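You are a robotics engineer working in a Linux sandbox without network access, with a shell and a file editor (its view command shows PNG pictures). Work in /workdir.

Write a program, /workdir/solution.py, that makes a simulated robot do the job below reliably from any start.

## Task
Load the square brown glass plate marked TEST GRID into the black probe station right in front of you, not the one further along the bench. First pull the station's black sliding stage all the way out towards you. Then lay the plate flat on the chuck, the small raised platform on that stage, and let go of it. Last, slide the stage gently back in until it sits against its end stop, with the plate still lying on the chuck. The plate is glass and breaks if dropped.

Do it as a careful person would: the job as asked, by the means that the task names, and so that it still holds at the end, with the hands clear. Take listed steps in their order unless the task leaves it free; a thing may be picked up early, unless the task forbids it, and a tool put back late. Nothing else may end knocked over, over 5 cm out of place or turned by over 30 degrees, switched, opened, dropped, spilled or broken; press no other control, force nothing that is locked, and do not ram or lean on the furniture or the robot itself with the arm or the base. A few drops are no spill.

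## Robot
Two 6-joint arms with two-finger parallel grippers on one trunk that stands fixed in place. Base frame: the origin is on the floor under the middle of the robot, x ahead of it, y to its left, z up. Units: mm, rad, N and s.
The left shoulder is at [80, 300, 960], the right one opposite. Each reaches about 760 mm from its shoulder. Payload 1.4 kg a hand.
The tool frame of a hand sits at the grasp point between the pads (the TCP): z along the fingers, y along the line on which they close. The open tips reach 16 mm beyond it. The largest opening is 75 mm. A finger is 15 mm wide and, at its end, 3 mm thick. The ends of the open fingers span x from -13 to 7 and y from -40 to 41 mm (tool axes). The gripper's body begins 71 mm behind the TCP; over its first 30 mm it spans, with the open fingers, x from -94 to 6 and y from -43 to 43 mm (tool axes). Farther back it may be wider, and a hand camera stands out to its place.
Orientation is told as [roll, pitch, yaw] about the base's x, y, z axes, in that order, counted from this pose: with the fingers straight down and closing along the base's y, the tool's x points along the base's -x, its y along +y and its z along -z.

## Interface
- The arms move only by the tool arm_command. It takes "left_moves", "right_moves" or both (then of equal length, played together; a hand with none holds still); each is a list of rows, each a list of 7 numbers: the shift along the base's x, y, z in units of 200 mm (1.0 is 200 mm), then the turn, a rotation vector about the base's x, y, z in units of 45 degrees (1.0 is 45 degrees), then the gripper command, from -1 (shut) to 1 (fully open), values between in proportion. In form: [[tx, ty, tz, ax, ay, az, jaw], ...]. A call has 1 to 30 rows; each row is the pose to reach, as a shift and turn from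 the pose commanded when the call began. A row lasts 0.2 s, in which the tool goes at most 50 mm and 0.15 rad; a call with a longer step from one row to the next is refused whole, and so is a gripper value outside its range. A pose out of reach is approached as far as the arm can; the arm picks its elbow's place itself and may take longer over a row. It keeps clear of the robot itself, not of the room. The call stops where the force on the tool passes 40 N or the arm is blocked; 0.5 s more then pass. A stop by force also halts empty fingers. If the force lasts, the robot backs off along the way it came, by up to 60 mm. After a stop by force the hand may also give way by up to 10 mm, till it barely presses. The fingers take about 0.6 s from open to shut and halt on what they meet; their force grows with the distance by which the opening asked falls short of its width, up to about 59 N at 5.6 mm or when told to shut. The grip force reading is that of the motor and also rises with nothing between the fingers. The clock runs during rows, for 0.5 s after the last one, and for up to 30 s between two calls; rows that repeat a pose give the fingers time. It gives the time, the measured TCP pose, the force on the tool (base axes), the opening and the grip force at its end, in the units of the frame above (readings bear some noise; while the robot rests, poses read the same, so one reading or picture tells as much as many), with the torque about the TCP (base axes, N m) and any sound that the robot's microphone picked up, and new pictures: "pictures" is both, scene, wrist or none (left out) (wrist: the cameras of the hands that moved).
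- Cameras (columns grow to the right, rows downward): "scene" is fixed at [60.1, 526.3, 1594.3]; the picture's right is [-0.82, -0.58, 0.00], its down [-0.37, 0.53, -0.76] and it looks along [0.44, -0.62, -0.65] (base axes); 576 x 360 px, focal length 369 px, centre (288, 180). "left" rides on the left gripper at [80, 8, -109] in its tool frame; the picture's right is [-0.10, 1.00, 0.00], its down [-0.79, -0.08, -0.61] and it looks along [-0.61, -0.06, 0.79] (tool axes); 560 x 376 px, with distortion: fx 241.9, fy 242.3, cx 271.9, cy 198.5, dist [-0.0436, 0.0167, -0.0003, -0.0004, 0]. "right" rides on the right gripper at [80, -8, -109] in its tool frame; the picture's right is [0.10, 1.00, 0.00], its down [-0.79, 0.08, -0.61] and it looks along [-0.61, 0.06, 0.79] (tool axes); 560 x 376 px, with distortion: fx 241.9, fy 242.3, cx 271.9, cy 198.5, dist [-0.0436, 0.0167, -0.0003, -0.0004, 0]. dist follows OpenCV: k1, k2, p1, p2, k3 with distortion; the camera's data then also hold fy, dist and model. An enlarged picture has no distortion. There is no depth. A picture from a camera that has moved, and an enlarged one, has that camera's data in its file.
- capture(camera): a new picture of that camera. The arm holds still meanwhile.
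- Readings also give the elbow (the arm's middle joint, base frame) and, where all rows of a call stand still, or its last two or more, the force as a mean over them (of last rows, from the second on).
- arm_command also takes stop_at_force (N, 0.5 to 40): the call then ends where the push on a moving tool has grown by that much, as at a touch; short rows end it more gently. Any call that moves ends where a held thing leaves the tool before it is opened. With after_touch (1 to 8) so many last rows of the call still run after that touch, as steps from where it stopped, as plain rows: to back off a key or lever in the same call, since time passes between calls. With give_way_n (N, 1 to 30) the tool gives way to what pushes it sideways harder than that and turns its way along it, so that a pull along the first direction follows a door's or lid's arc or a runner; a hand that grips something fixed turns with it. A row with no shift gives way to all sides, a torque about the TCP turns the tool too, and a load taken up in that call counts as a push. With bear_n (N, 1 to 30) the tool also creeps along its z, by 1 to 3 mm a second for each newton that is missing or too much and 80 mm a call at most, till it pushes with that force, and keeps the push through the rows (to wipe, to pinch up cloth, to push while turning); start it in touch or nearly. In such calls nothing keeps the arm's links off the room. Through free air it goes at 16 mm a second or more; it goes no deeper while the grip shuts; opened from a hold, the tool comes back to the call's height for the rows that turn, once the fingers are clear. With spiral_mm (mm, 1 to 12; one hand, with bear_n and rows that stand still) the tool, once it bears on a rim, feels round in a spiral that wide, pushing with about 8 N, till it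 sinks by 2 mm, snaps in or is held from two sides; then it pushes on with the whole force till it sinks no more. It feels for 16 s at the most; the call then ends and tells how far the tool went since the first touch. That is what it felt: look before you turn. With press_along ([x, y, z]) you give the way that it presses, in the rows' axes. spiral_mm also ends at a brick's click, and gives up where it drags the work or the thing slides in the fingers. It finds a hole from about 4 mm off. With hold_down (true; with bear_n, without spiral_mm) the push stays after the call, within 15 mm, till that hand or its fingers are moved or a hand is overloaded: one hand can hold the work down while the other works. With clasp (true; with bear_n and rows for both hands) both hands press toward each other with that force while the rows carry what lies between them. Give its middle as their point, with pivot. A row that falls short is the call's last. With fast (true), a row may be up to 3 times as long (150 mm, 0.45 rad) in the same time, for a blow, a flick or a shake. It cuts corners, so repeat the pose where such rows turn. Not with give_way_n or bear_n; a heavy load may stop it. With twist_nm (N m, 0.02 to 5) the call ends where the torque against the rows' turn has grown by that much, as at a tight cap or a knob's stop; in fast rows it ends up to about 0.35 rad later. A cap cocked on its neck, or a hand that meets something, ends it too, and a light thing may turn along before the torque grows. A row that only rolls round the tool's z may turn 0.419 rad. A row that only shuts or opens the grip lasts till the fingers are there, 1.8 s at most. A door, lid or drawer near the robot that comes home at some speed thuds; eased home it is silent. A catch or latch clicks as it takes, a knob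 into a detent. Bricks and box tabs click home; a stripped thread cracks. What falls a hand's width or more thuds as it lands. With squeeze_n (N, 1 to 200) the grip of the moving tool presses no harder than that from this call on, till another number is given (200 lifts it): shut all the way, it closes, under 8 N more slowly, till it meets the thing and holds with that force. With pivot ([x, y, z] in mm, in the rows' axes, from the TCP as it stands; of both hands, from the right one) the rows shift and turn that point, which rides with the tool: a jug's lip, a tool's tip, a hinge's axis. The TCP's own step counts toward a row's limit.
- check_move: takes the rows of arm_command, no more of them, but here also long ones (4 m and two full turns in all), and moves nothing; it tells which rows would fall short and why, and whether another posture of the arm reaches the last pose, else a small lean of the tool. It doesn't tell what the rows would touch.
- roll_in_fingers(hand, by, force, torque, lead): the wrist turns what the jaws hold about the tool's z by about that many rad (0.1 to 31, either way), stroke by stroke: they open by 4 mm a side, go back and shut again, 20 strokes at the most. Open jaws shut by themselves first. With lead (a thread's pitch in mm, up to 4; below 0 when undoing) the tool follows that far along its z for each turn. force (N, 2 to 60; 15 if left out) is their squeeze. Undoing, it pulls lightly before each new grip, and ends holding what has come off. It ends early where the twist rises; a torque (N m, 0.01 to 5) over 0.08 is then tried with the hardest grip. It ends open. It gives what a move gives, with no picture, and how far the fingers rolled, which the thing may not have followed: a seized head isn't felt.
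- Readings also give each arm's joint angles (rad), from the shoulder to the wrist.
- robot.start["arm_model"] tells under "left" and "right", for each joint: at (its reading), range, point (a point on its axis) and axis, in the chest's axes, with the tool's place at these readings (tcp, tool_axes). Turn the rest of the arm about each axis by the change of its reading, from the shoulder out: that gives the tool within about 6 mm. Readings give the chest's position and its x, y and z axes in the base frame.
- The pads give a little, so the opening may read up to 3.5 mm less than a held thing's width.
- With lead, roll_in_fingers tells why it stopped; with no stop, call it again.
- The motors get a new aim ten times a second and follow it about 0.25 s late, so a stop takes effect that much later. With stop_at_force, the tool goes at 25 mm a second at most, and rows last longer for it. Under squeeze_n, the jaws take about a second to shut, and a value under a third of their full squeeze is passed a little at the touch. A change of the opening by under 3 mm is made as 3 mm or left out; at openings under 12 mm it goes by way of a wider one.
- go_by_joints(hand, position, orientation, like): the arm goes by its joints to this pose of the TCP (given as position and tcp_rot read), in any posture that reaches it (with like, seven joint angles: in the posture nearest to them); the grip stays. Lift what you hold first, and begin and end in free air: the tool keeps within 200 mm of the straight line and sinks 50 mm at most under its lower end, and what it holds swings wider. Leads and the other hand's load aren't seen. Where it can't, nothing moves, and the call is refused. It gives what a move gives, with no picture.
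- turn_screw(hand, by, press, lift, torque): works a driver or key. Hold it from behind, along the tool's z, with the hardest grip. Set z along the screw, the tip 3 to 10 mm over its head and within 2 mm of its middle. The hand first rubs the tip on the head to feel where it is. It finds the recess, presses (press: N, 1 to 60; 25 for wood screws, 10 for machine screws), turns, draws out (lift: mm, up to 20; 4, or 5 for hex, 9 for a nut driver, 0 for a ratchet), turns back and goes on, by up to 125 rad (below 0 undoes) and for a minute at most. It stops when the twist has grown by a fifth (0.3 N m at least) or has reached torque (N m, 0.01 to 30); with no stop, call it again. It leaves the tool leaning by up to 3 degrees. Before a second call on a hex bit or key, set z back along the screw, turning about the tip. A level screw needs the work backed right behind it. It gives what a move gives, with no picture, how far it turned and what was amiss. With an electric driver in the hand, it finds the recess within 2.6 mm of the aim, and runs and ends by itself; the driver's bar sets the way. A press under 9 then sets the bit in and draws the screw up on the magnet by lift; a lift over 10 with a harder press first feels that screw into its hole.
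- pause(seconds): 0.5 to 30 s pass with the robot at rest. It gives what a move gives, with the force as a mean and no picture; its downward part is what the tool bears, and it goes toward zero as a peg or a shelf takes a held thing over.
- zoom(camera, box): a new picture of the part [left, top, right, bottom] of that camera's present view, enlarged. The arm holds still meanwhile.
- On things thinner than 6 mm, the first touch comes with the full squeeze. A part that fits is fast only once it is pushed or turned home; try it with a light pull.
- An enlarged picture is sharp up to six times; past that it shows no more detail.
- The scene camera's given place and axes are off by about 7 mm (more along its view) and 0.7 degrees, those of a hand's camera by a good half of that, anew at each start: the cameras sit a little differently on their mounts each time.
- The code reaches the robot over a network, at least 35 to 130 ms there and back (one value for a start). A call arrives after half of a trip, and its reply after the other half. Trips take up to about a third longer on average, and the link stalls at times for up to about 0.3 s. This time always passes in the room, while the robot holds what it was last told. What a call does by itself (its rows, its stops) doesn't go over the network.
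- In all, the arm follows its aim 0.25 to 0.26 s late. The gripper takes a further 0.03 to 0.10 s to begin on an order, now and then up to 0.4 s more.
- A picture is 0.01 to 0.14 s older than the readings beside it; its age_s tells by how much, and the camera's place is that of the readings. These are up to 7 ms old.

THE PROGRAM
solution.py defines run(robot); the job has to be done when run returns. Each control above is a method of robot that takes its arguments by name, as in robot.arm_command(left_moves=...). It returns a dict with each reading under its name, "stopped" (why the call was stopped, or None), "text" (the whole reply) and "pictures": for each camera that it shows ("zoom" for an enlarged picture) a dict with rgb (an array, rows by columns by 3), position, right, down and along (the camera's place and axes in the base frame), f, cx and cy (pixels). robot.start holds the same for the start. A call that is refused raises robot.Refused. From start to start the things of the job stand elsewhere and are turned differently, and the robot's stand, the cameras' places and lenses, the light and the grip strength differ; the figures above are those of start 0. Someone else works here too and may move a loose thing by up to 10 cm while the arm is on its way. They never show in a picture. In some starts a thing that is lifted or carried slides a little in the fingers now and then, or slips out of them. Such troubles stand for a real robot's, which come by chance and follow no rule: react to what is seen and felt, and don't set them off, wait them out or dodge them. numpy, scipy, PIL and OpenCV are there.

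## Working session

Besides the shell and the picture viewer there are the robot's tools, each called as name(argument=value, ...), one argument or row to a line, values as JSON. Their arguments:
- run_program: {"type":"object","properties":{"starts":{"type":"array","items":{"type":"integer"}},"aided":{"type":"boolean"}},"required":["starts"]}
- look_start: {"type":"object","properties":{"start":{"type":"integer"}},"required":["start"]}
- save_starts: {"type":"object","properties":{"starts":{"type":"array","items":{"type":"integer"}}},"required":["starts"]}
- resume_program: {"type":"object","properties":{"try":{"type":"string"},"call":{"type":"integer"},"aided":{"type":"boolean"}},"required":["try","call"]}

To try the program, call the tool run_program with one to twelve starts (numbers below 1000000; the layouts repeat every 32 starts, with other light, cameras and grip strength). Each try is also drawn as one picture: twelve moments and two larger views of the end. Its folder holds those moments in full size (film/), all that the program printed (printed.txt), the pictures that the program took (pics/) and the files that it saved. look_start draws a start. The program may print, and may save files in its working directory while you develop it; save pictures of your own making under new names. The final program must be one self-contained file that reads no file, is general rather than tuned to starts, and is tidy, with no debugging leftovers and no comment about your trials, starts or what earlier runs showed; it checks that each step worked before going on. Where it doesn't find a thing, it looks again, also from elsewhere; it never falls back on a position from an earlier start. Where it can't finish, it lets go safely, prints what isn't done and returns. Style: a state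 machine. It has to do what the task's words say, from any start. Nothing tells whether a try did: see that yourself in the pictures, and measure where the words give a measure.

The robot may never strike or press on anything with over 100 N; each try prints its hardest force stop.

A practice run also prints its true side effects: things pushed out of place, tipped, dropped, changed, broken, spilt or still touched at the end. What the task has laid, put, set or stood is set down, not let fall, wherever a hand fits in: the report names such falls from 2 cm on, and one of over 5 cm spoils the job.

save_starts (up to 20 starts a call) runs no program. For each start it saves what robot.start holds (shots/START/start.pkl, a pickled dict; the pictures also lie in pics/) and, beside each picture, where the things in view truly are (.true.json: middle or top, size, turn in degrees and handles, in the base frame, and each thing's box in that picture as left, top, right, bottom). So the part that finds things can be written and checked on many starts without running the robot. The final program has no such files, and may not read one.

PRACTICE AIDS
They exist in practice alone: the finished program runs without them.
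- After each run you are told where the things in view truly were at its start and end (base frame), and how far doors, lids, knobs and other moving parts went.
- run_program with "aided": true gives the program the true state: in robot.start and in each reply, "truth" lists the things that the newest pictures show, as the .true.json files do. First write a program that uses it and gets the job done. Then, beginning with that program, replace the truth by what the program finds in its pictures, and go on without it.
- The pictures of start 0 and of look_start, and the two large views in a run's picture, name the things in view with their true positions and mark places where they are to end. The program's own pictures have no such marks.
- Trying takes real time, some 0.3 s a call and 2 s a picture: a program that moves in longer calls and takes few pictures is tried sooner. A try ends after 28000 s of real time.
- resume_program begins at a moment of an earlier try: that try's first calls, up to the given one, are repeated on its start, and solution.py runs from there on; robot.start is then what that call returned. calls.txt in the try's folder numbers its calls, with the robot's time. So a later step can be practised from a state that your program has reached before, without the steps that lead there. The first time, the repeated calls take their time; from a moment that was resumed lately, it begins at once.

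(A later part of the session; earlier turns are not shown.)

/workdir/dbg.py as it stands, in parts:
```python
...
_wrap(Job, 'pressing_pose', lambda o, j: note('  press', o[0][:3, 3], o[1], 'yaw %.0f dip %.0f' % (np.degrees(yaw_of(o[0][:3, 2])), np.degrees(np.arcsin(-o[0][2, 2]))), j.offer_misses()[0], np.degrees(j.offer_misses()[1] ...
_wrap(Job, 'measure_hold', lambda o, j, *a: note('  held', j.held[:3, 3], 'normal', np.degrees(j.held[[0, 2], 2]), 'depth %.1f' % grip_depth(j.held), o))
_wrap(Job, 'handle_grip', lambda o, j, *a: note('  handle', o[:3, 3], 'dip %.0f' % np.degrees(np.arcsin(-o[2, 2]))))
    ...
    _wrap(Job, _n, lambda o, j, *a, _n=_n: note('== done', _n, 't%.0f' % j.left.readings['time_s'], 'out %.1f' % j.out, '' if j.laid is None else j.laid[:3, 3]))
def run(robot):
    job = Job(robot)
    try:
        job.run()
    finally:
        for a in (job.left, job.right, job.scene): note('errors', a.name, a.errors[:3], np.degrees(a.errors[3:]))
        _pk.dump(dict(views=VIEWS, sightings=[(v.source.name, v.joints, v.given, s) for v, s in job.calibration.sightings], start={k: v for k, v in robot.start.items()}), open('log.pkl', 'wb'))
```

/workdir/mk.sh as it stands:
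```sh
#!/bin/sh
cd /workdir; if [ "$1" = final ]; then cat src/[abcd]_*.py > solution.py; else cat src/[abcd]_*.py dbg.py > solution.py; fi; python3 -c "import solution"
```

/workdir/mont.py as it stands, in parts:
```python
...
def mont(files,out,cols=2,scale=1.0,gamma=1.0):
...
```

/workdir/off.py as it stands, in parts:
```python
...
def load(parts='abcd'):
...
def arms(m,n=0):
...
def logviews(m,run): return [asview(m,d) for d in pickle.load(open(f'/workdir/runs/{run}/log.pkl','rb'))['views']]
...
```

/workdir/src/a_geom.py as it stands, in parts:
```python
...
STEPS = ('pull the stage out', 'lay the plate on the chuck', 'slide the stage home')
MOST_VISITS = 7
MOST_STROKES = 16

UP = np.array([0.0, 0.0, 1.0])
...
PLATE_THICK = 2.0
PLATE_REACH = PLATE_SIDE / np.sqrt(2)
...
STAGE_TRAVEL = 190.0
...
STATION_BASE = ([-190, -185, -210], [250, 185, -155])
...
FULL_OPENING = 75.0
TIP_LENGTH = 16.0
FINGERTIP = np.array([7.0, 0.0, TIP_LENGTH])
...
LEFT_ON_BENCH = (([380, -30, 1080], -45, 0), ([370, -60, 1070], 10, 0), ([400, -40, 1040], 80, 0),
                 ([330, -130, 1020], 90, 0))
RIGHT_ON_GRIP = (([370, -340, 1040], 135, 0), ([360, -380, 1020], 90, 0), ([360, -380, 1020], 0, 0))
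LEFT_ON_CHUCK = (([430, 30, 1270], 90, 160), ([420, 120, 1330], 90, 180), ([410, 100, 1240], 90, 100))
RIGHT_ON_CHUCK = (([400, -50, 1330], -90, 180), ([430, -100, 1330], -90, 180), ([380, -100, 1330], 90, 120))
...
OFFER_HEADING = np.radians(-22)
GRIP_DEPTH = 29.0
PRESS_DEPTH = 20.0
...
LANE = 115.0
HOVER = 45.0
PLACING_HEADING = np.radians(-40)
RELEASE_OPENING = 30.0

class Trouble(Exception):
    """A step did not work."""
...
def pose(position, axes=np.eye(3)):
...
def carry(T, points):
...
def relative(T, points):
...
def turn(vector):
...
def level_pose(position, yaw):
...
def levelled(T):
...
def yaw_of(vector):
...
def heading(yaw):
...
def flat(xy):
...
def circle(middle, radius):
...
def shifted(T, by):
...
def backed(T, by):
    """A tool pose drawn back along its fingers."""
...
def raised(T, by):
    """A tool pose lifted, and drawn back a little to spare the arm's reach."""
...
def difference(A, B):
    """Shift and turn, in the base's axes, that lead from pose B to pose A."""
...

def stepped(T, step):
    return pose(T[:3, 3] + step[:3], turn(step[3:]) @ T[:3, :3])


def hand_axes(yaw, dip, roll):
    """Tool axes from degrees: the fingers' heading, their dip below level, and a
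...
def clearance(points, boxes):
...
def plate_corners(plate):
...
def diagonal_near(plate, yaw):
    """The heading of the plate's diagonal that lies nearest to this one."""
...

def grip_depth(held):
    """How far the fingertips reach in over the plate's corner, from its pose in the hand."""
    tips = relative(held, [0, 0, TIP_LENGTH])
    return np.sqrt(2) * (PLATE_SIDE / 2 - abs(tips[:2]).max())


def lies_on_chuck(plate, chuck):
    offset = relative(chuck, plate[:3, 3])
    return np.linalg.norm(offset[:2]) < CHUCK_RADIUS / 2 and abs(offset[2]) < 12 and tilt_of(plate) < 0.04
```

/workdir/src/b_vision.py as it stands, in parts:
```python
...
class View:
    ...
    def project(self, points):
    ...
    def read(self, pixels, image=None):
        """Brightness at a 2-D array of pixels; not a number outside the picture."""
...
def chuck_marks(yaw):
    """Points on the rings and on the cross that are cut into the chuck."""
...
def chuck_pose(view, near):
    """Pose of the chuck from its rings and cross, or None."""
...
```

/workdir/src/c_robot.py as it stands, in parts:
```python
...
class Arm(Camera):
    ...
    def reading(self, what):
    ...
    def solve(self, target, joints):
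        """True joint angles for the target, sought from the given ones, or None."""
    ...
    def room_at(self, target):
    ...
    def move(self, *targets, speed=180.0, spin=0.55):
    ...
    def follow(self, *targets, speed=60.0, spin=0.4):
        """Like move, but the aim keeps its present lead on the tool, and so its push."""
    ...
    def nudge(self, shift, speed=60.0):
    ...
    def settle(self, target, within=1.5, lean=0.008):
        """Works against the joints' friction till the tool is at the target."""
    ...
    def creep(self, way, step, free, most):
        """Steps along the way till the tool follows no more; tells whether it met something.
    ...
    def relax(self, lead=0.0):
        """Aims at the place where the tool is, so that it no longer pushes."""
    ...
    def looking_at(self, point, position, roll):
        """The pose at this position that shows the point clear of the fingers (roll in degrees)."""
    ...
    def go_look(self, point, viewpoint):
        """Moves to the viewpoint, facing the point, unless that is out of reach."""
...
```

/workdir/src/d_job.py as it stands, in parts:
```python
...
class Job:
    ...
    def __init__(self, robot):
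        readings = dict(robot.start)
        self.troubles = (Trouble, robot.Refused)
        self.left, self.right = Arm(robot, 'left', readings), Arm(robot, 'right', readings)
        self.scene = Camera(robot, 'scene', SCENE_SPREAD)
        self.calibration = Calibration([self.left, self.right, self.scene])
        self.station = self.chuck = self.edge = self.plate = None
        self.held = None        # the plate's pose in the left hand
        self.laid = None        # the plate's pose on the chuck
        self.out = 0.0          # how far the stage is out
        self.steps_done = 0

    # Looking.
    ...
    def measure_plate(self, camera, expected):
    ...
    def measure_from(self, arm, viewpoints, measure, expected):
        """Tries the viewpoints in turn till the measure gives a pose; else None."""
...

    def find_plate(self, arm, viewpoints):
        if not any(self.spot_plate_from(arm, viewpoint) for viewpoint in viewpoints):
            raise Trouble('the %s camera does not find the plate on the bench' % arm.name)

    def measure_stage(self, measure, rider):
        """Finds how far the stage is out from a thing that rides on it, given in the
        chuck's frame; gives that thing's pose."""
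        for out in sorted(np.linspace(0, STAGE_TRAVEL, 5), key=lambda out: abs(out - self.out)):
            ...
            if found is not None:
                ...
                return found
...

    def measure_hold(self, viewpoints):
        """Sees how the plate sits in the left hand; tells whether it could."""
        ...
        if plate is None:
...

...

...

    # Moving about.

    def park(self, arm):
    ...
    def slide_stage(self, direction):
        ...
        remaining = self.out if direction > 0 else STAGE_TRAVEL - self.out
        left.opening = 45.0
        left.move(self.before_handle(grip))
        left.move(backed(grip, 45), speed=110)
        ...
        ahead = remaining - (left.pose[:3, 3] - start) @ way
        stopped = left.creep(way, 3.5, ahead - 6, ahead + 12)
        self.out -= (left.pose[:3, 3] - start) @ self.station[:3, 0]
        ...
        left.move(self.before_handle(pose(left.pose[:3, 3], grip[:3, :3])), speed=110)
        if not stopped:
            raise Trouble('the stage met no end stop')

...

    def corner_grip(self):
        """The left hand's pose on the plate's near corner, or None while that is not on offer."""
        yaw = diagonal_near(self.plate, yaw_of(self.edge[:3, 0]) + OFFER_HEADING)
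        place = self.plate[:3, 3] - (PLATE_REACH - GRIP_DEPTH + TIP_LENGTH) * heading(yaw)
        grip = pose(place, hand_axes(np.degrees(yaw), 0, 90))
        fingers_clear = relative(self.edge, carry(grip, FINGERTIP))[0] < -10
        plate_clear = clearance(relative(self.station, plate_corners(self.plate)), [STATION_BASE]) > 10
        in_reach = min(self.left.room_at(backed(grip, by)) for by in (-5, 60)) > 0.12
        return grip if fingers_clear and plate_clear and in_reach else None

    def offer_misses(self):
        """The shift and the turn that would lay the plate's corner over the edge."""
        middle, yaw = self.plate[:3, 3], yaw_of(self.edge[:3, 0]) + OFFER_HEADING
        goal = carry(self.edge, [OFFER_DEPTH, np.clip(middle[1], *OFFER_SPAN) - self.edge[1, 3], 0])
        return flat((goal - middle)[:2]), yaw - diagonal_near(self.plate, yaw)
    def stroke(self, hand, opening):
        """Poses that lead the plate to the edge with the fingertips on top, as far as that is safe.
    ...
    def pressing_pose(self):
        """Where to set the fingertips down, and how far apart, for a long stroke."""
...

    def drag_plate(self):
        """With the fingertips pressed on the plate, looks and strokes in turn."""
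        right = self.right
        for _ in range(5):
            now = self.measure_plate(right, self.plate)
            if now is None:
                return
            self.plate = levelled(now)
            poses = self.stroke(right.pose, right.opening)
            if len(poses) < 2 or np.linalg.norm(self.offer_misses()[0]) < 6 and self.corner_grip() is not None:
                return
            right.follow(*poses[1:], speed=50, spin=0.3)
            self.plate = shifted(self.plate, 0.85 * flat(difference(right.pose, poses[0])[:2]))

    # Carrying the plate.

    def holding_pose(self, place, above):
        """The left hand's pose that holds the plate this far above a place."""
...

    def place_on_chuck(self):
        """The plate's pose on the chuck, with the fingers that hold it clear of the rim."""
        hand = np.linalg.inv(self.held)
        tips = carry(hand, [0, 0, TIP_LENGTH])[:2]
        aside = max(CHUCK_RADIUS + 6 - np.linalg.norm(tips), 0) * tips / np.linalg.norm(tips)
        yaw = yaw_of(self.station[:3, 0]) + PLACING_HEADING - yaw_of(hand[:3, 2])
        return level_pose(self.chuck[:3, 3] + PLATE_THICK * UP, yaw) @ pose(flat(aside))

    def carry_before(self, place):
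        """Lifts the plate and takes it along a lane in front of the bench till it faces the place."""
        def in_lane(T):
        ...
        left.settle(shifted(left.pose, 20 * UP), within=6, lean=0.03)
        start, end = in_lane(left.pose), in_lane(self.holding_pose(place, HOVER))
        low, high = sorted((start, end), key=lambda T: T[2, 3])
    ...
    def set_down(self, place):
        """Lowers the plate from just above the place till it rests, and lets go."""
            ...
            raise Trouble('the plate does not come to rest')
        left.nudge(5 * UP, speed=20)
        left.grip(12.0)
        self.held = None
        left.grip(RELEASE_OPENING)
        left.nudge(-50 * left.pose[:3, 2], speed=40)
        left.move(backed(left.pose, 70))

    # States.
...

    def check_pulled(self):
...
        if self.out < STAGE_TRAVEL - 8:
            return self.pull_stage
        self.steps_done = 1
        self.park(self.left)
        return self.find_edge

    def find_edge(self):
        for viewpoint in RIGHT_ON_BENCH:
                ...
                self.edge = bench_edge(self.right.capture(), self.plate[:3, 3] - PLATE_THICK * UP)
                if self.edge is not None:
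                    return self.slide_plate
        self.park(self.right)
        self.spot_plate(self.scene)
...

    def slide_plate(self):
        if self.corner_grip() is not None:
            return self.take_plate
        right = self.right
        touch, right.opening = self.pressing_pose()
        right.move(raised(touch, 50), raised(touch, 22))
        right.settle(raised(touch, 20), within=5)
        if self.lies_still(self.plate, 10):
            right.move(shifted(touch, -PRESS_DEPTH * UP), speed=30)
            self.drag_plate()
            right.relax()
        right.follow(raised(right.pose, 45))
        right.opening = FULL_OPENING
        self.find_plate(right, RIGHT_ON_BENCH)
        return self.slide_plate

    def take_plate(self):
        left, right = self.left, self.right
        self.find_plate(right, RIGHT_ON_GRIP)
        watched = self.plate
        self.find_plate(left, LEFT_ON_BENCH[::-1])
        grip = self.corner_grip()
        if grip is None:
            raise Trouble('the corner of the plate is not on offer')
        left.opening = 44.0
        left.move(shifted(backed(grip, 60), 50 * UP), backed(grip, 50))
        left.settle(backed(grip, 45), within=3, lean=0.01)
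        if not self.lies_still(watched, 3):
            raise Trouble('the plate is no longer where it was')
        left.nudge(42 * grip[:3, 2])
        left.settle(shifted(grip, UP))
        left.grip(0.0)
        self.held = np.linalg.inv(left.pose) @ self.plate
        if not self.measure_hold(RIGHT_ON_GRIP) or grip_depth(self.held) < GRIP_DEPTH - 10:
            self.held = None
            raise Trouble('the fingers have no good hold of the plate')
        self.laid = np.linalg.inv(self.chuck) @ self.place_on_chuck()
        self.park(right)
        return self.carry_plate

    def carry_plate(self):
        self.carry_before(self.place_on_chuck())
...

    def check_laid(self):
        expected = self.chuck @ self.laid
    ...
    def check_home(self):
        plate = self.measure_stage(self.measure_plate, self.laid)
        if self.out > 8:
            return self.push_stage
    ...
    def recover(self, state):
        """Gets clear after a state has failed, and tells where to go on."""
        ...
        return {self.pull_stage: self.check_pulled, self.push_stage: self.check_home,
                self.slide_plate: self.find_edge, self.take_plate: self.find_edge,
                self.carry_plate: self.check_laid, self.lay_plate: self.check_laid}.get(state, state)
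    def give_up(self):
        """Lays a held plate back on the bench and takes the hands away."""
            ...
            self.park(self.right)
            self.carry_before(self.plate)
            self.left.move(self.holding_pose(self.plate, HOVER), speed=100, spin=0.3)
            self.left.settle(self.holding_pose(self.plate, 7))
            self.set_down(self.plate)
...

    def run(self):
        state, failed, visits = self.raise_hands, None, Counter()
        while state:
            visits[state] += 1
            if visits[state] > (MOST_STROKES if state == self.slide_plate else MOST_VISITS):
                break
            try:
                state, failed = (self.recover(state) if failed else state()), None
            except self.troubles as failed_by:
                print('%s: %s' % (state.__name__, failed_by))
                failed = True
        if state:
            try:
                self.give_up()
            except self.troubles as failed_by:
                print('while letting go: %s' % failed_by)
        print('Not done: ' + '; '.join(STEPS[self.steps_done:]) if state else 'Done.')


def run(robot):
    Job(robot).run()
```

```bash
cd /workdir; grep -v '^    \.' runs/015_start22/notes.txt | sed -n '/done calibrate/,/done take_plate/p' | cut -c1-110; sed -n '/done take_plate/,/done check_laid/p' runs/015_start22/notes.txt | cut -c1-140;  sed -n '/done check_laid/,$p' runs/015_start22/notes.txt | tail -18 | cut -c1-140
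```

```text
== done calibrate t37 out 0.0 
  capture left v11
  chuck left v12 [ 761.6  109.6 1101.6] yaw 1.3 tilt [0. 0.] 
== done find_station t39 out 0.0 
  handle [ 659.   120.1 1000.7] dip 31
  creep True (3.5, np.float64(12.963126012816502), np.float64(30.963126012816502))
== done pull_stage t70 out 191.4 
  chuck left v13 [ 576.2  100.3 1087.3] yaw 1.3 tilt [0. 0.] 
== done check_pulled t75 out 185.5 
  plate right v14 [ 593.2 -267.6  905.8] yaw -76.6 tilt [ 0. -0.] 
  capture right v15
  edge [ 462.7 -272.1  903.8] yaw 2.0 tilt [0. 0.]
== done find_edge t77 out 185.5 
  press [ 594.8 -267.7  922.7] 72.0 yaw -5 dip 52 [-99.2  18.7   0. ] 12.0 9
  plate right v16 [ 594.  -265.4  911.8] yaw -76.5 tilt [-0.2  0. ] 
  plate right v17 [ 597.2 -266.5  911.2] yaw -76.1 tilt [-0.2  0. ] 
  plate right v18 [ 510.7 -251.   908.8] yaw -68.8 tilt [ 0. -0.] 
  plate right v19 [ 498.3 -248.9  908.3] yaw -68.6 tilt [ 0.  -0.1] 
  plate right v20 [ 500.5 -250.5  908.5] yaw -68.7 tilt [ 0.2 -0.3] 
== done slide_plate t96 out 185.5 
== done slide_plate t96 out 185.5 
  plate right v21 [ 501.3 -249.   907.3] yaw -69.1 tilt [-0.1  0.1] 
  plate left v22 [ 496.5 -253.2  906.5] yaw -69.0 tilt [0.4 0. ] 
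  plate right v23 [ 501.3 -249.1  907.3] yaw -69.1 tilt [-0.   0.1] 
  plate right v24 [ 501.6 -249.4  908. ] yaw -69.1 tilt [-0.8  0.4] 
  held [ 7.6 -0.3 79.1] normal [ 0.3 -0.6] depth 19.3 True
== done take_plate t117 out 185.5 [-0. -0.  2.]
== done take_plate t117 out 185.5 [-0. -0.  2.]
    . l 2 t118 [ 427.1 -224.2  910.8] lag [1.4 0.9 9.4] [-0.5  0.   0.1] F [ 2.4 -5.7 -4.2] gap 1.6 57.5 
    . l 2 t119 [ 426.4 -223.2  919.4] lag [ 1.5  0.4 17.9] [-2.1 -0.6  0.1] F [ 1.1 -4.9 -3.8] gap 1.6 58.2 
    . l 1 t120 [ 426.9 -222.6  923.4] lag [ 1.  -0.6 22.5] [-3.1 -0.9  0.1] F [ 1.5 -3.5 -3.6] gap 1.6 58.3 
    . l 29 t127 [ 333.9  135.4 1130.7] lag [-0.6  2.5  4.7] [-0.9 -1.1 -0.3] F [ 0.6 -3.6  1.3] gap 1.6 57.9 
    . r 22 t132 [ 400.5  -51.5 1329. ] lag [-0.6  1.5  0.9] [-0.4  0.1  0.7] F [-3.8 -2.7 -7.5] gap 74.9 0.1 
  chuck right v25 [ 579.8   88.5 1109.3] yaw 1.2 tilt [0. 0.] 
    . l 10 t135 [ 512.3  132.3 1141.9] lag [ 0.6  0.  15.6] [-0.8 -2.8 -0.1] F [-4.1  1.  -2.5] gap 1.6 57.9 
== done carry_plate t135 out 185.5 [-0. -0.  2.]
  plate right v26 [ 587.2   81.7 1140.4] yaw -77.6 tilt [ 3.6 -0.6] 
  held [ 7.3  3.7 90. ] normal [ 0.9 -0.1] depth 14.8 True
    . l 2 t136 [ 506.2  138.5 1130.7] lag [-0.4  0.7  8.5] [-0.1 -2.2 -0.2] F [ 0.1 -0.4  2.7] gap 1.6 57.6 
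    . l 1 t137 [ 505.3  139.4 1125.5] lag [-0.5  0.5  6.6] [ 0.1 -1.9  0.2] F [-1.7  0.3  0.6] gap 1.6 58.1 
    . l 1 t138 [ 504.9  139.6 1122.8] lag [-0.3  0.1  7.4] [ 0.1 -2.   0.2] F [ 1.5  0.  -0.2] gap 1.6 57.9 
  plate right v27 [ 580.1   90.6 1125.8] yaw -77.6 tilt [0. 0.] 
  held [ 8.9  3.  89.4] normal [ 0.9 -0.1] depth 14.9 True
    . l 1 t139 [ 504.3  139.  1115.1] lag [-0.1 -1.3  7.6] [-0.1 -2.4  0.2] F [2.  0.1 2.3] gap 1.6 57.7 
    . l 1 t140 [ 505.1  137.8 1114.3] lag [-0.7 -1.6  8.5] [-0.4 -2.5  0.1] F [0.3 1.2 1.8] gap 1.6 57.8 
  plate right v28 [ 580.9   90.2 1117.2] yaw -77.4 tilt [ 0.1 -0.2] 
  held [10.3  3.2 88.9] normal [ 1.  -0.2] depth 14.0 True
    . l 1 t141 [ 505.4  137.4 1113.4] lag [-1.  -1.2  7.4] [-0.4 -2.4  0.2] F [0.3 1.4 2.1] gap 1.6 57.5 
    . l 1 t142 [ 505.2  137.6 1110. ] lag [-0.8 -1.4  8.8] [-0.4 -2.5  0.1] F [1.3 0.1 1.8] gap 1.6 57.9 
    . l 1 t143 [ 505.4  137.3 1109.1] lag [-1.  -1.1  7.7] [-0.4 -2.4  0.2] F [ 0.  -0.3  1.4] gap 1.6 57.6 
    . l 1 t143 [ 505.8  137.  1107. ] lag [-1.4 -0.8  7.9] [-0.4 -2.2  0.2] F [-0.2  0.8  1.2] gap 1.6 57.7 
    . l 1 t144 [ 506.   136.9 1106.7] lag [-1.6 -0.7  6.1] [-0.2 -2.1  0.2] F [0.1 0.  1.5] gap 1.6 57.8 
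    . l 1 t145 [ 506.2  136.8 1106.5] lag [-1.8 -0.6  4.3] [-0.1 -1.8  0.2] F [0.7 1.2 2.5] gap 1.6 58.3 
  creep True (2.0, np.float64(1.858404461112741), np.float64(13.858404461112741))
    . l 2 t146 [ 505.9  136.5 1107. ] lag [-1.5 -0.3  8.9] [-0.1 -1.8  0.1] F [ 1.8 -0.2 -4. ] gap 1.6 57.9 
    . l 3 t148 [ 505.9  136.3 1109.6] lag [-1.4 -0.1  6.3] [ 0.1 -1.2  0.1] F [ 1.8  0.1 -0.6] gap 11.5 0.0 
    . l 3 t149 [ 505.8  136.2 1109.6] lag [-1.3  0.   6.3] [ 0.1 -1.2  0.1] F [ 1.5  0.6 -1.4] gap 29.4 0.1 
    . l 7 t151 [ 467.2  165.  1117.7] lag [-1.4  2.3 -2.6] [0.4 0.2 0.1] F [ 5.4 -3.4 -0.6] gap 29.4 0.1 
    . l 2 t152 [ 414.6  207.7 1119.7] lag [-1.8  1.  -4.7] [0.1 0.7 0. ] F [ 4.4 -2.6  2.2] gap 29.4 0.0 
== done lay_plate t152 out 185.5 [-0. -0.  2.]
    . r 1 t153 [ 402.6  -47.1 1325.5] lag [-2.5 -2.7  4.5] [-0.1 -0.8  0. ] F [3.2 2.5 6.6] gap 74.9 0.0 
  plate right v29 [ 582.6   88.2 1110. ] yaw -77.5 tilt [-0.2 -0.3] 
    . r 22 t158 [ 331.2 -518.2 1078.8] lag [-1.1 -1.7  1.3] [ 0.3  0.1 -0.3] F [-3.3  3.9 -5.3] gap 74.9 0.1 
== done check_laid t158 out 185.5 [ 2.7 -0.4  0.7]
    . l 2 t174 [ 653.5  120.2 1001.8] lag [ 7.4 -1.9  1.6] [-0.6 -1.2 -0.4] F [-10.2   4.8   0.5] gap 9.6 57.5 
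    . l 2 t175 [ 657.1  120.6 1001.9] lag [ 7.3 -2.1  1.5] [-0.7 -1.1 -0.4] F [-10.2   3.6  -0.1] gap 9.6 58.2 
    . l 2 t176 [ 661.4  120.5 1002.2] lag [ 6.6 -1.9  1.2] [-0.7 -1.1 -0.4] F [-9.7  3.5  0.1] gap 9.6 58.3 
    . l 2 t177 [ 662.7  120.5 1002.1] lag [ 8.7 -1.9  1.3] [-0.9 -1.6 -0.4] F [-12.4   4.9   1. ] gap 9.6 57.7 
    . l 2 t178 [ 662.8  120.7 1002. ] lag [11.9 -2.1  1.5] [-1.2 -2.2 -0.4] F [-14.1   4.3  -0.1] gap 9.6 57.7 
  creep True (3.5, np.float64(8.967335196209177), np.float64(26.967335196209177))
    . l 2 t179 [ 662.4  120.7 1002.5] lag [4.4 0.1 1.5] [-0.1 -0.5 -0.2] F [-8.6  4.7 -0.6] gap 9.6 57.7 
    . l 3 t181 [ 662.4  120.6 1002.7] lag [4.3 0.2 1.3] [-0.1 -0.5 -0.2] F [-6.7  2.4 -1.3] gap 44.8 0.1 
    . l 3 t182 [ 643.8  126.4 1020.6] lag [-2.1  0.2  5. ] [-0.1 -0.2  0. ] F [ 5.9 -3.  -0.2] gap 44.8 0.1 
    . l 8 t185 [ 506.9  157.  1110.3] lag [-4.8  1.7 -1.6] [-0.1  0.2  0.2] F [2.2 0.  0.2] gap 44.8 0.1 
== done push_stage t185 out -4.4 [ 2.7 -0.4  0.7]
    . l 7 t187 [ 429.7   33.9 1268. ] lag [ 0.1 -3.8  1.8] [-0.2 -0.4  0.3] F [-2.5  7.3 -4.9] gap 44.8 0.0 
  plate left v30 [ 767.4  105.7 1106.7] yaw -77.1 tilt [0.5 1. ] 
    . l 7 t189 [ 340.5  198.3 1133.5] lag [-0.3  1.6 -3.5] [ 1.   0.7 -0.3] F [-0.9 -3.5  1.3] gap 44.8 0.0 
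== done check_home t189 out -2.9 [ 2.7 -0.4  0.7]
errors left [-0.1 -1.8  0. ] [-0.1  0.1  0.1 -2.3  0.   0.1  2.3 -2.6 -0.1]
errors right [ 1.7  3.6 -5.7] [ 0.2  0.3  0.3  0.9 -0.9  0.4 -5.2  0.6  2.3]
errors scene [ 3.1 -1.5 -2.6] [ 0.2 -0.5 -1. ]
```

View /workdir/runs/015_start22/film.png

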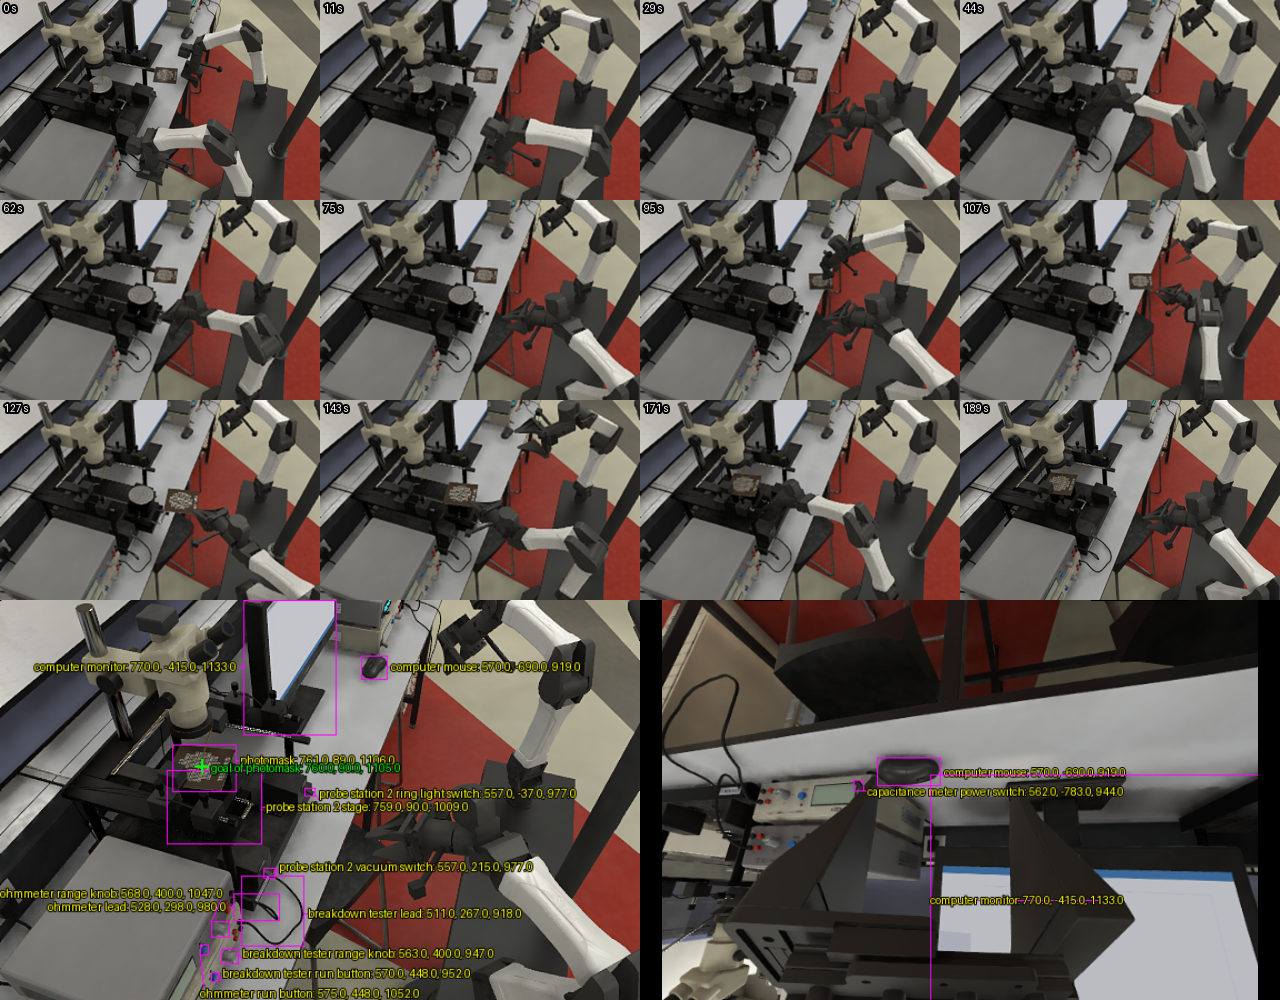

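```bash
cd /workdir; cat > t27.py <<'EOF'
from off import *; from mont import mont
import sys
m=load(); V=logviews(m,sys.argv[1]); ims=[]
for a in sys.argv[2:]:
    i,*near=map(float,a.split(',')); v=V[int(i)]; c=m.chuck_pose(v,np.array(near))
    im=(255*(v.rgb[...,::-1]/255.)**0.8).astype(np.uint8).copy()
    if c is not None:
        for p in v.project(m.carry(c,m.chuck_marks(0)[::4])): cv2.circle(im,tuple(p.round().astype(int)),1,(0,0,255),-1)
        cv2.polylines(im,[v.project(m.carry(c,[52*m.heading(t) for t in np.arange(0,6.3,0.1)])).round().astype(np.int32)],True,(0,255,0),1)
    print(i,None if c is None else c[:3,3],v.pose[:3,3]); ims.append(im)
mont(ims,'v/m.png',len(ims),0.85)
EOF
python3 t27.py 015_start22 12,761,109,1105 13,571,105,1101 25,576,100,1087; sed -n '/done pull_stage/,/done check_pulled/p' runs/015_start22/notes.txt
```

```text
12.0 [ 761.77  109.61 1101.53] [ 312.14  103.39 1280.92]
13.0 [ 576.5   100.34 1087.12] [ 301.63   62.33 1284.05]
25.0 [ 579.83   88.52 1109.33] [ 364.3  -183.17 1368.59]
== done pull_stage t70 out 191.4 
    . l 7 t72 [ 431.4   31.7 1267.7] lag [-1.5 -1.8  2.3] [ 1.   0.4 -0.1] F [-1.1  3.1 -1.7] gap 44.8 0.1 
  chuck left v13 [ 576.2  100.3 1087.3] yaw 1.3 tilt [0. 0.] 
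    . l 7 t75 [ 342.   197.9 1132.2] lag [-1.7  2.  -2.2] [ 1.4  1.2 -0.3] F [ 0.  -2.5  1. ] gap 44.8 0.1 
== done check_pulled t75 out 185.5 
```

View /workdir/v/m.png

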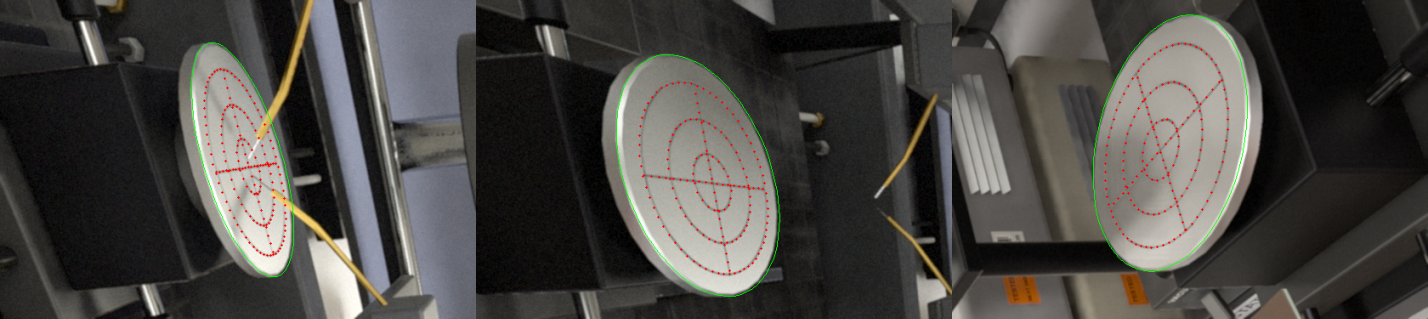

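```bash
cd /workdir; cat > t28.py <<'EOF'
from off import *
m=load(); L,R=arms(m)
print(np.degrees(L.limits).T)
for ch in ([761,109,1101],[571,105,1101],[571,45,1105],[571,-10,1105]):
  for p,r,a in m.LEFT_ON_CHUCK:
    j=L.solve(L.looking_at(np.array(ch,float)+[0,0,a],np.array(p,float),r),L.zero); print(ch,p,None if j is None else np.degrees(j).round())
for n,T in (('handle',m.pose([659,120,1000],m.turn([0,np.radians(31),0])@m.hand_axes(-12,0,90))),('place',m.pose([505,137,1107],m.hand_axes(-40,0,90))),('grip',m.pose([420,-224,907],m.hand_axes(-24,0,90)))):
    print(n,np.degrees(L.solve(T,L.zero)).round())
EOF
python3 t28.py; cat runs/015_start22/calls.txt | sed -n '60,70p'; ls runs/015_start22/pics | sed -n '25,40p' | tr '\n' ' '
```

```text
[[-148.  -88.    2.  -88.    2. -118.]
 [ 173.  118.  175.   88.  178.  118.]]
[761, 109, 1101] [430, 30, 1270] [ 58.  23.  60.  20. 167. -78.]
[761, 109, 1101] [420, 120, 1330] [ 50.   4.  62.  40. 142. -77.]
[761, 109, 1101] [410, 100, 1240] [ 54.  -2.  93.  15. 150. -76.]
[571, 105, 1101] [430, 30, 1270] None
[571, 105, 1101] [420, 120, 1330] [ 44.   8.  44.  62. 121. -77.]
[571, 105, 1101] [410, 100, 1240] [ 52.  -4.  86.  32. 137. -72.]
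[571, 45, 1105] [430, 30, 1270] [ 57.   8.  78.  13. 145. -82.]
[571, 45, 1105] [420, 120, 1330] [ 35.  -5.  63.  49.  95. -88.]
[571, 45, 1105] [410, 100, 1240] [ 44. -16.  99.  22. 112. -84.]
[571, -10, 1105] [430, 30, 1270] [ 51.  -4.  92.   8. 119. -87.]
[571, -10, 1105] [420, 120, 1330] [ 27.  -9.  70.  44.  76. -94.]
[571, -10, 1105] [410, 100, 1240] [ 36. -20. 104.  18.  91. -90.]
handle [ 23.  37.  77.   6.  98. -78.]
place [ 17.  -3. 134. -41.  67. -90.]
grip [ 69.  66.  76. -53. 135. -90.]
60 81.3 s arm_command
61 82.1 s arm_command
62 82.4 s zoom
63 84.5 s arm_command
64 84.7 s zoom
65 88.7 s arm_command
66 88.8 s zoom
67 91.2 s arm_command
68 91.4 s zoom
69 93.2 s arm_command
70 94.6 s arm_command
027_zoom.json 027_zoom.png 029_zoom.json 029_zoom.png 033_left.json 033_left.png 034_zoom.json 034_zoom.png 064_zoom.json 064_zoom.png 068_zoom.json 068_zoom.png 069_right.json 069_right.png 075_zoom.json 075_zoom.png 
```

```bash
cd /workdir; python3 - <<'EOF'
import re
s=open('/workdir/src/a_geom.py').read()
s=s.replace("LEFT_ON_CHUCK = (([430, 30, 1270], 90, 160), ([420, 120, 1330], 90, 180), ([410, 100, 1240], 90, 100))","LEFT_ON_CHUCK = (([420, 120, 1330], 90, 180), ([410, 100, 1240], 90, 100), ([430, 30, 1270], 90, 160))")
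s=s.replace("MOST_VISITS = 7\nMOST_STROKES = 16\n","MOST_VISITS = 14\nMOST_FAILURES = 4\n")
s=s.replace("HOVER = 45.0","HOVER = 65.0").replace("RELEASE_OPENING = 30.0","RELEASE_OPENING = 38.0")
a=s.index("def grip_depth"); b=s.index("def lies_on_chuck"); s=s[:a]+s[b:]
s=s.replace('''def stepped(T, step):''','''def apart(A, B):
    return np.linalg.norm(A[:2, 3] - B[:2, 3])


def stepped(T, step):''')
open('/workdir/src/a_geom.py','w').write(s)

s=open('/workdir/src/d_job.py').read()
def cut(a,b,new):
    global s
    i=s.index(a); j=s.index(b,i); s=s[:i]+new+s[j:]
cut("    def measure_hold","    # Moving about.",'''    def resight_plate(self, camera):
        """Measures the plate from a new posture. A small difference is the arm's
        error, which holds for the bench's edge too; a large one means that it was moved."""
        plate = self.measure_plate(camera, self.plate)
        if plate is None or apart(plate, self.plate) > 18:
            raise Trouble('the plate is no longer where it was')
        self.edge = shifted(self.edge, difference(plate, self.plate)[:3])
        self.plate = levelled(plate)

    def check_unmoved(self, plate, within):
        now = self.measure_plate(self.right, plate)
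        if now is None or apart(now, plate) > within:
            raise Trouble('the plate is no longer where it was')

    def measure_hold(self):
        """Sees how the plate sits in the left hand."""
        expected = self.left.pose @ self.held
        plate = self.measure_plate(self.right, expected)
        if plate is None:
            plate = self.measure_from(self.right, RIGHT_ON_CHUCK, self.measure_plate, expected)
        if plate is not None:
            self.held = np.linalg.inv(self.left.pose) @ plate
        self.check_hold()

    def holds_plate(self):
        return self.held is not None and self.left.reading('finger_gap') > 0.5

    def check_hold(self):
        if not self.holds_plate():
            raise Trouble('the plate is not in the hand')

''')
cut("    def corner_grip","    def offer_misses",'''    def corner_grip(self):
        """The left hand's pose on the plate's near corner."""
        yaw = diagonal_near(self.plate, yaw_of(self.edge[:3, 0]) + OFFER_HEADING)
        place = self.plate[:3, 3] - (PLATE_REACH - GRIP_DEPTH + TIP_LENGTH) * heading(yaw)
        return pose(place, hand_axes(np.degrees(yaw), 0, 90))

    def on_offer(self):
        """Whether the plate can be taken as it lies: fingers off the bench, plate clear of the station."""
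        grip = self.corner_grip()
        return (relative(self.edge, carry(grip, FINGERTIP))[0] < -10
                and clearance(relative(self.station, plate_corners(self.plate)), [STATION_BASE]) > 15
                and min(self.left.room_at(backed(grip, by)) for by in (-5, 90)) > 0.15)

''')
cut("    def drag_plate","    # Carrying the plate.",'''    def drag_plate(self):
        """With the fingertips pressed on the plate, strokes and looks in turn."""
        right = self.right
        for _ in range(5):
            poses = self.stroke(right.pose, right.opening)
            if len(poses) < 2:
                return
            right.follow(*poses[1:], speed=50, spin=0.3)
            self.plate = shifted(self.plate, 0.85 * flat(difference(right.pose, poses[0])[:2]))
            now = self.measure_plate(right, self.plate)
            if now is None:
                return
            self.plate = levelled(now)
            if np.linalg.norm(self.offer_misses()[0]) < 6 and self.on_offer():
                return

''')
cut("    def place_on_chuck","    def carry_before",'''    def place_on_chuck(self):
        """The plate's pose on the chuck that has the hand at its placing heading."""
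        yaw = yaw_of(self.station[:3, 0]) + PLACING_HEADING - yaw_of(np.linalg.inv(self.held)[:3, 2])
        return level_pose(self.chuck[:3, 3] + PLATE_THICK * UP, yaw)

''')
s=s.replace("def carry_before(self, place):","def carry_before(self, place, above):").replace("in_lane(self.holding_pose(place, HOVER))","in_lane(self.holding_pose(place, above))")
s=s.replace("self.carry_before(self.place_on_chuck())","self.carry_before(self.place_on_chuck(), HOVER)")
s=s.replace("""            self.carry_before(self.plate)
            self.left.move(self.holding_pose(self.plate, HOVER), speed=100, spin=0.3)
""","""            self.carry_before(self.plate, 35)
            self.left.move(self.holding_pose(self.plate, 35), speed=100, spin=0.3)
""")
s=s.replace("""        left.nudge(5 * UP, speed=20)
""","").replace("""        left.nudge(-50 * left.pose[:3, 2], speed=40)
        left.move(backed(left.pose, 70))
""","""        left.move(backed(left.pose, 45), speed=40)
        left.move(backed(left.pose, 70))
""")
cut("    def check_pulled","    def find_edge",'''    def check_pulled(self):
        self.chuck = self.measure_stage(self.measure_chuck, np.eye(4))
        if self.out < STAGE_TRAVEL - 10 or not self.at_stop:
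            return self.pull_stage
        self.out, self.steps_done = STAGE_TRAVEL, 1
        self.park(self.left)
        return self.find_edge

''')
s=s.replace("        stopped = left.creep(way","        self.at_stop = left.creep(way").replace("        if not stopped:\n            raise Trouble('the stage met","        if not self.at_stop:\n            raise Trouble('the stage met")
s=s.replace("        left.opening = 45.0\n","        left.opening, self.at_stop = 45.0, False\n")
s=s.replace("        self.steps_done = 0\n","        self.at_stop = False    # whether its last slide ended on an end stop\n        self.steps_done = 0\n")
s=s.replace("if self.out > 8:","if self.out > 10 or not self.at_stop:")
s=s.replace("""                if self.edge is not None:
                    return self.slide_plate
""","""                if self.edge is not None:
                    return self.take_plate if self.on_offer() else self.slide_plate
""")
cut("    def slide_plate","    def check_laid",'''    def slide_plate(self):
        right = self.right
        touch, right.opening = self.pressing_pose()
        right.move(raised(touch, 50), raised(touch, 22))
        right.settle(raised(touch, 20), within=5)
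        self.resight_plate(right)
        right.move(shifted(touch, -PRESS_DEPTH * UP), speed=30)
        self.resight_plate(right)
        self.drag_plate()
        right.relax()
        right.follow(raised(right.pose, 45))
        right.opening = FULL_OPENING
        return self.find_edge

    def take_plate(self):
        """The left camera sets the grip; the right one watches the plate till the fingers have shut."""
        left, right = self.left, self.right
        watched = self.measure_from(right, RIGHT_ON_GRIP, self.measure_plate, self.plate)
        if watched is None or not any(left.go_look(self.plate[:3, 3], v) for v in LEFT_ON_GRIP):
            raise Trouble('the cameras get no view of the plate')
        self.resight_plate(left)
        grip = self.corner_grip()
        left.opening = 44.0
        left.move(shifted(backed(grip, 60), 50 * UP), backed(grip, 50))
        left.settle(backed(grip, 45), within=3, lean=0.01)
        self.check_unmoved(watched, 3)
        left.nudge(42 * grip[:3, 2])
        left.settle(shifted(grip, UP))
        left.grip(0.0)
        self.check_unmoved(watched, 6)
        self.held = np.linalg.inv(left.pose) @ self.plate
        self.check_hold()
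        self.laid = np.linalg.inv(self.chuck) @ self.place_on_chuck()
        self.park(right)
        return self.carry_plate

    def carry_plate(self):
        self.carry_before(self.place_on_chuck(), HOVER)
        chuck = self.measure_from(self.right, RIGHT_ON_CHUCK, self.measure_chuck, self.chuck)
        self.chuck = self.chuck if chuck is None else chuck
        self.check_hold()
        self.left.move(self.holding_pose(self.place_on_chuck(), HOVER), speed=100, spin=0.3)
        return self.lay_plate

    def lay_plate(self):
        self.measure_hold()
        for above in (40, 16, 7):
            self.left.settle(self.holding_pose(self.place_on_chuck(), above), within=above / 5)
            self.measure_hold()
        self.set_down(self.place_on_chuck())
        return self.check_laid

''')
s=s.replace("self.slide_plate: self.find_edge, self.take_plate: self.find_edge,","self.slide_plate: self.find_edge, self.take_plate: self.find_edge,")
cut("    def find_plate(self","    def measure_stage","")
cut("    def run(self)","def run(robot)",'''    def run(self):
        state, failed, visits, failures = self.raise_hands, False, Counter(), Counter()
        while state and visits[state] < MOST_VISITS and failures[state] < MOST_FAILURES:
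            visits[state] += 1
            try:
                state, failed = self.recover(state) if failed else state(), False
            except self.troubles as trouble:
                print('%s: %s' % (state.__name__, trouble))
                failures[state] += 1
                failed = True
        if state:
            try:
                self.give_up()
            except self.troubles as trouble:
                print('while letting go: %s' % trouble)
        undone = STEPS[self.steps_done:]
        print('Not done: ' + '; '.join(undone) if undone else 'Done.')


''')
s=s.replace('''        if watched is None or not any(left.go_look(self.plate[:3, 3], v) for v in LEFT_ON_GRIP):
            raise Trouble('the cameras get no view of the plate')
        self.resight_plate(left)
''','''        if watched is None:
            raise Trouble('the right camera gets no view of the plate')
        self.adopt(self.measure_from(left, LEFT_ON_BENCH[::-1], self.measure_plate, self.plate))
''')
s=s.replace('''    def resight_plate(self, camera):
        """Measures the plate from a new posture. A small difference is the arm's
        error, which holds for the bench's edge too; a large one means that it was moved."""
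        plate = self.measure_plate(camera, self.plate)
''','''    def adopt(self, plate):
        """Takes over a measure of the plate from a new posture. A small difference is the arm's
        error, which holds for the bench's edge too; a large one means that the plate was moved."""
''').replace("self.resight_plate(right)","self.adopt(self.measure_plate(right, self.plate))")
open('/workdir/src/d_job.py','w').write(s)
s=open('/workdir/dbg.py').read()
s=s.replace(", 'depth %.1f' % grip_depth(j.held), o))","))")
open('/workdir/dbg.py','w').write(s)
EOF
./mk.sh; cat > sm.py <<'EOF'
import sys,glob,re
for d in sorted(glob.glob('/workdir/runs/%s_*'%sys.argv[1])):
    L=open(d+'/notes.txt').read().split('\n'); print('##',d.split('/')[-1],open(d+'/printed.txt').read().strip().replace('\n',' | ')[:400])
    cal=[l for l in L if l.startswith('  cal')]
    print('  ',cal[-1].strip() if cal else '', 'misses',sum('None' in l for l in L if l.startswith(('  plate','  chuck'))),'presses',sum(l.startswith('  press') for l in L),'unreach',sum(l.startswith('  unreach') for l in L))
    print('  ',' '.join(re.sub(r' yaw.*','',l.strip())[6:] for l in L if l.startswith('  chuck')))
    print('  ',[l.strip() for l in L if l.startswith('  handle')][:1],[l.strip()[5:] for l in L if l.startswith('  held')][-1:],[l[8:] for l in L if l.startswith('== done check_home')])
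EOF
```

```text
(no output)
```

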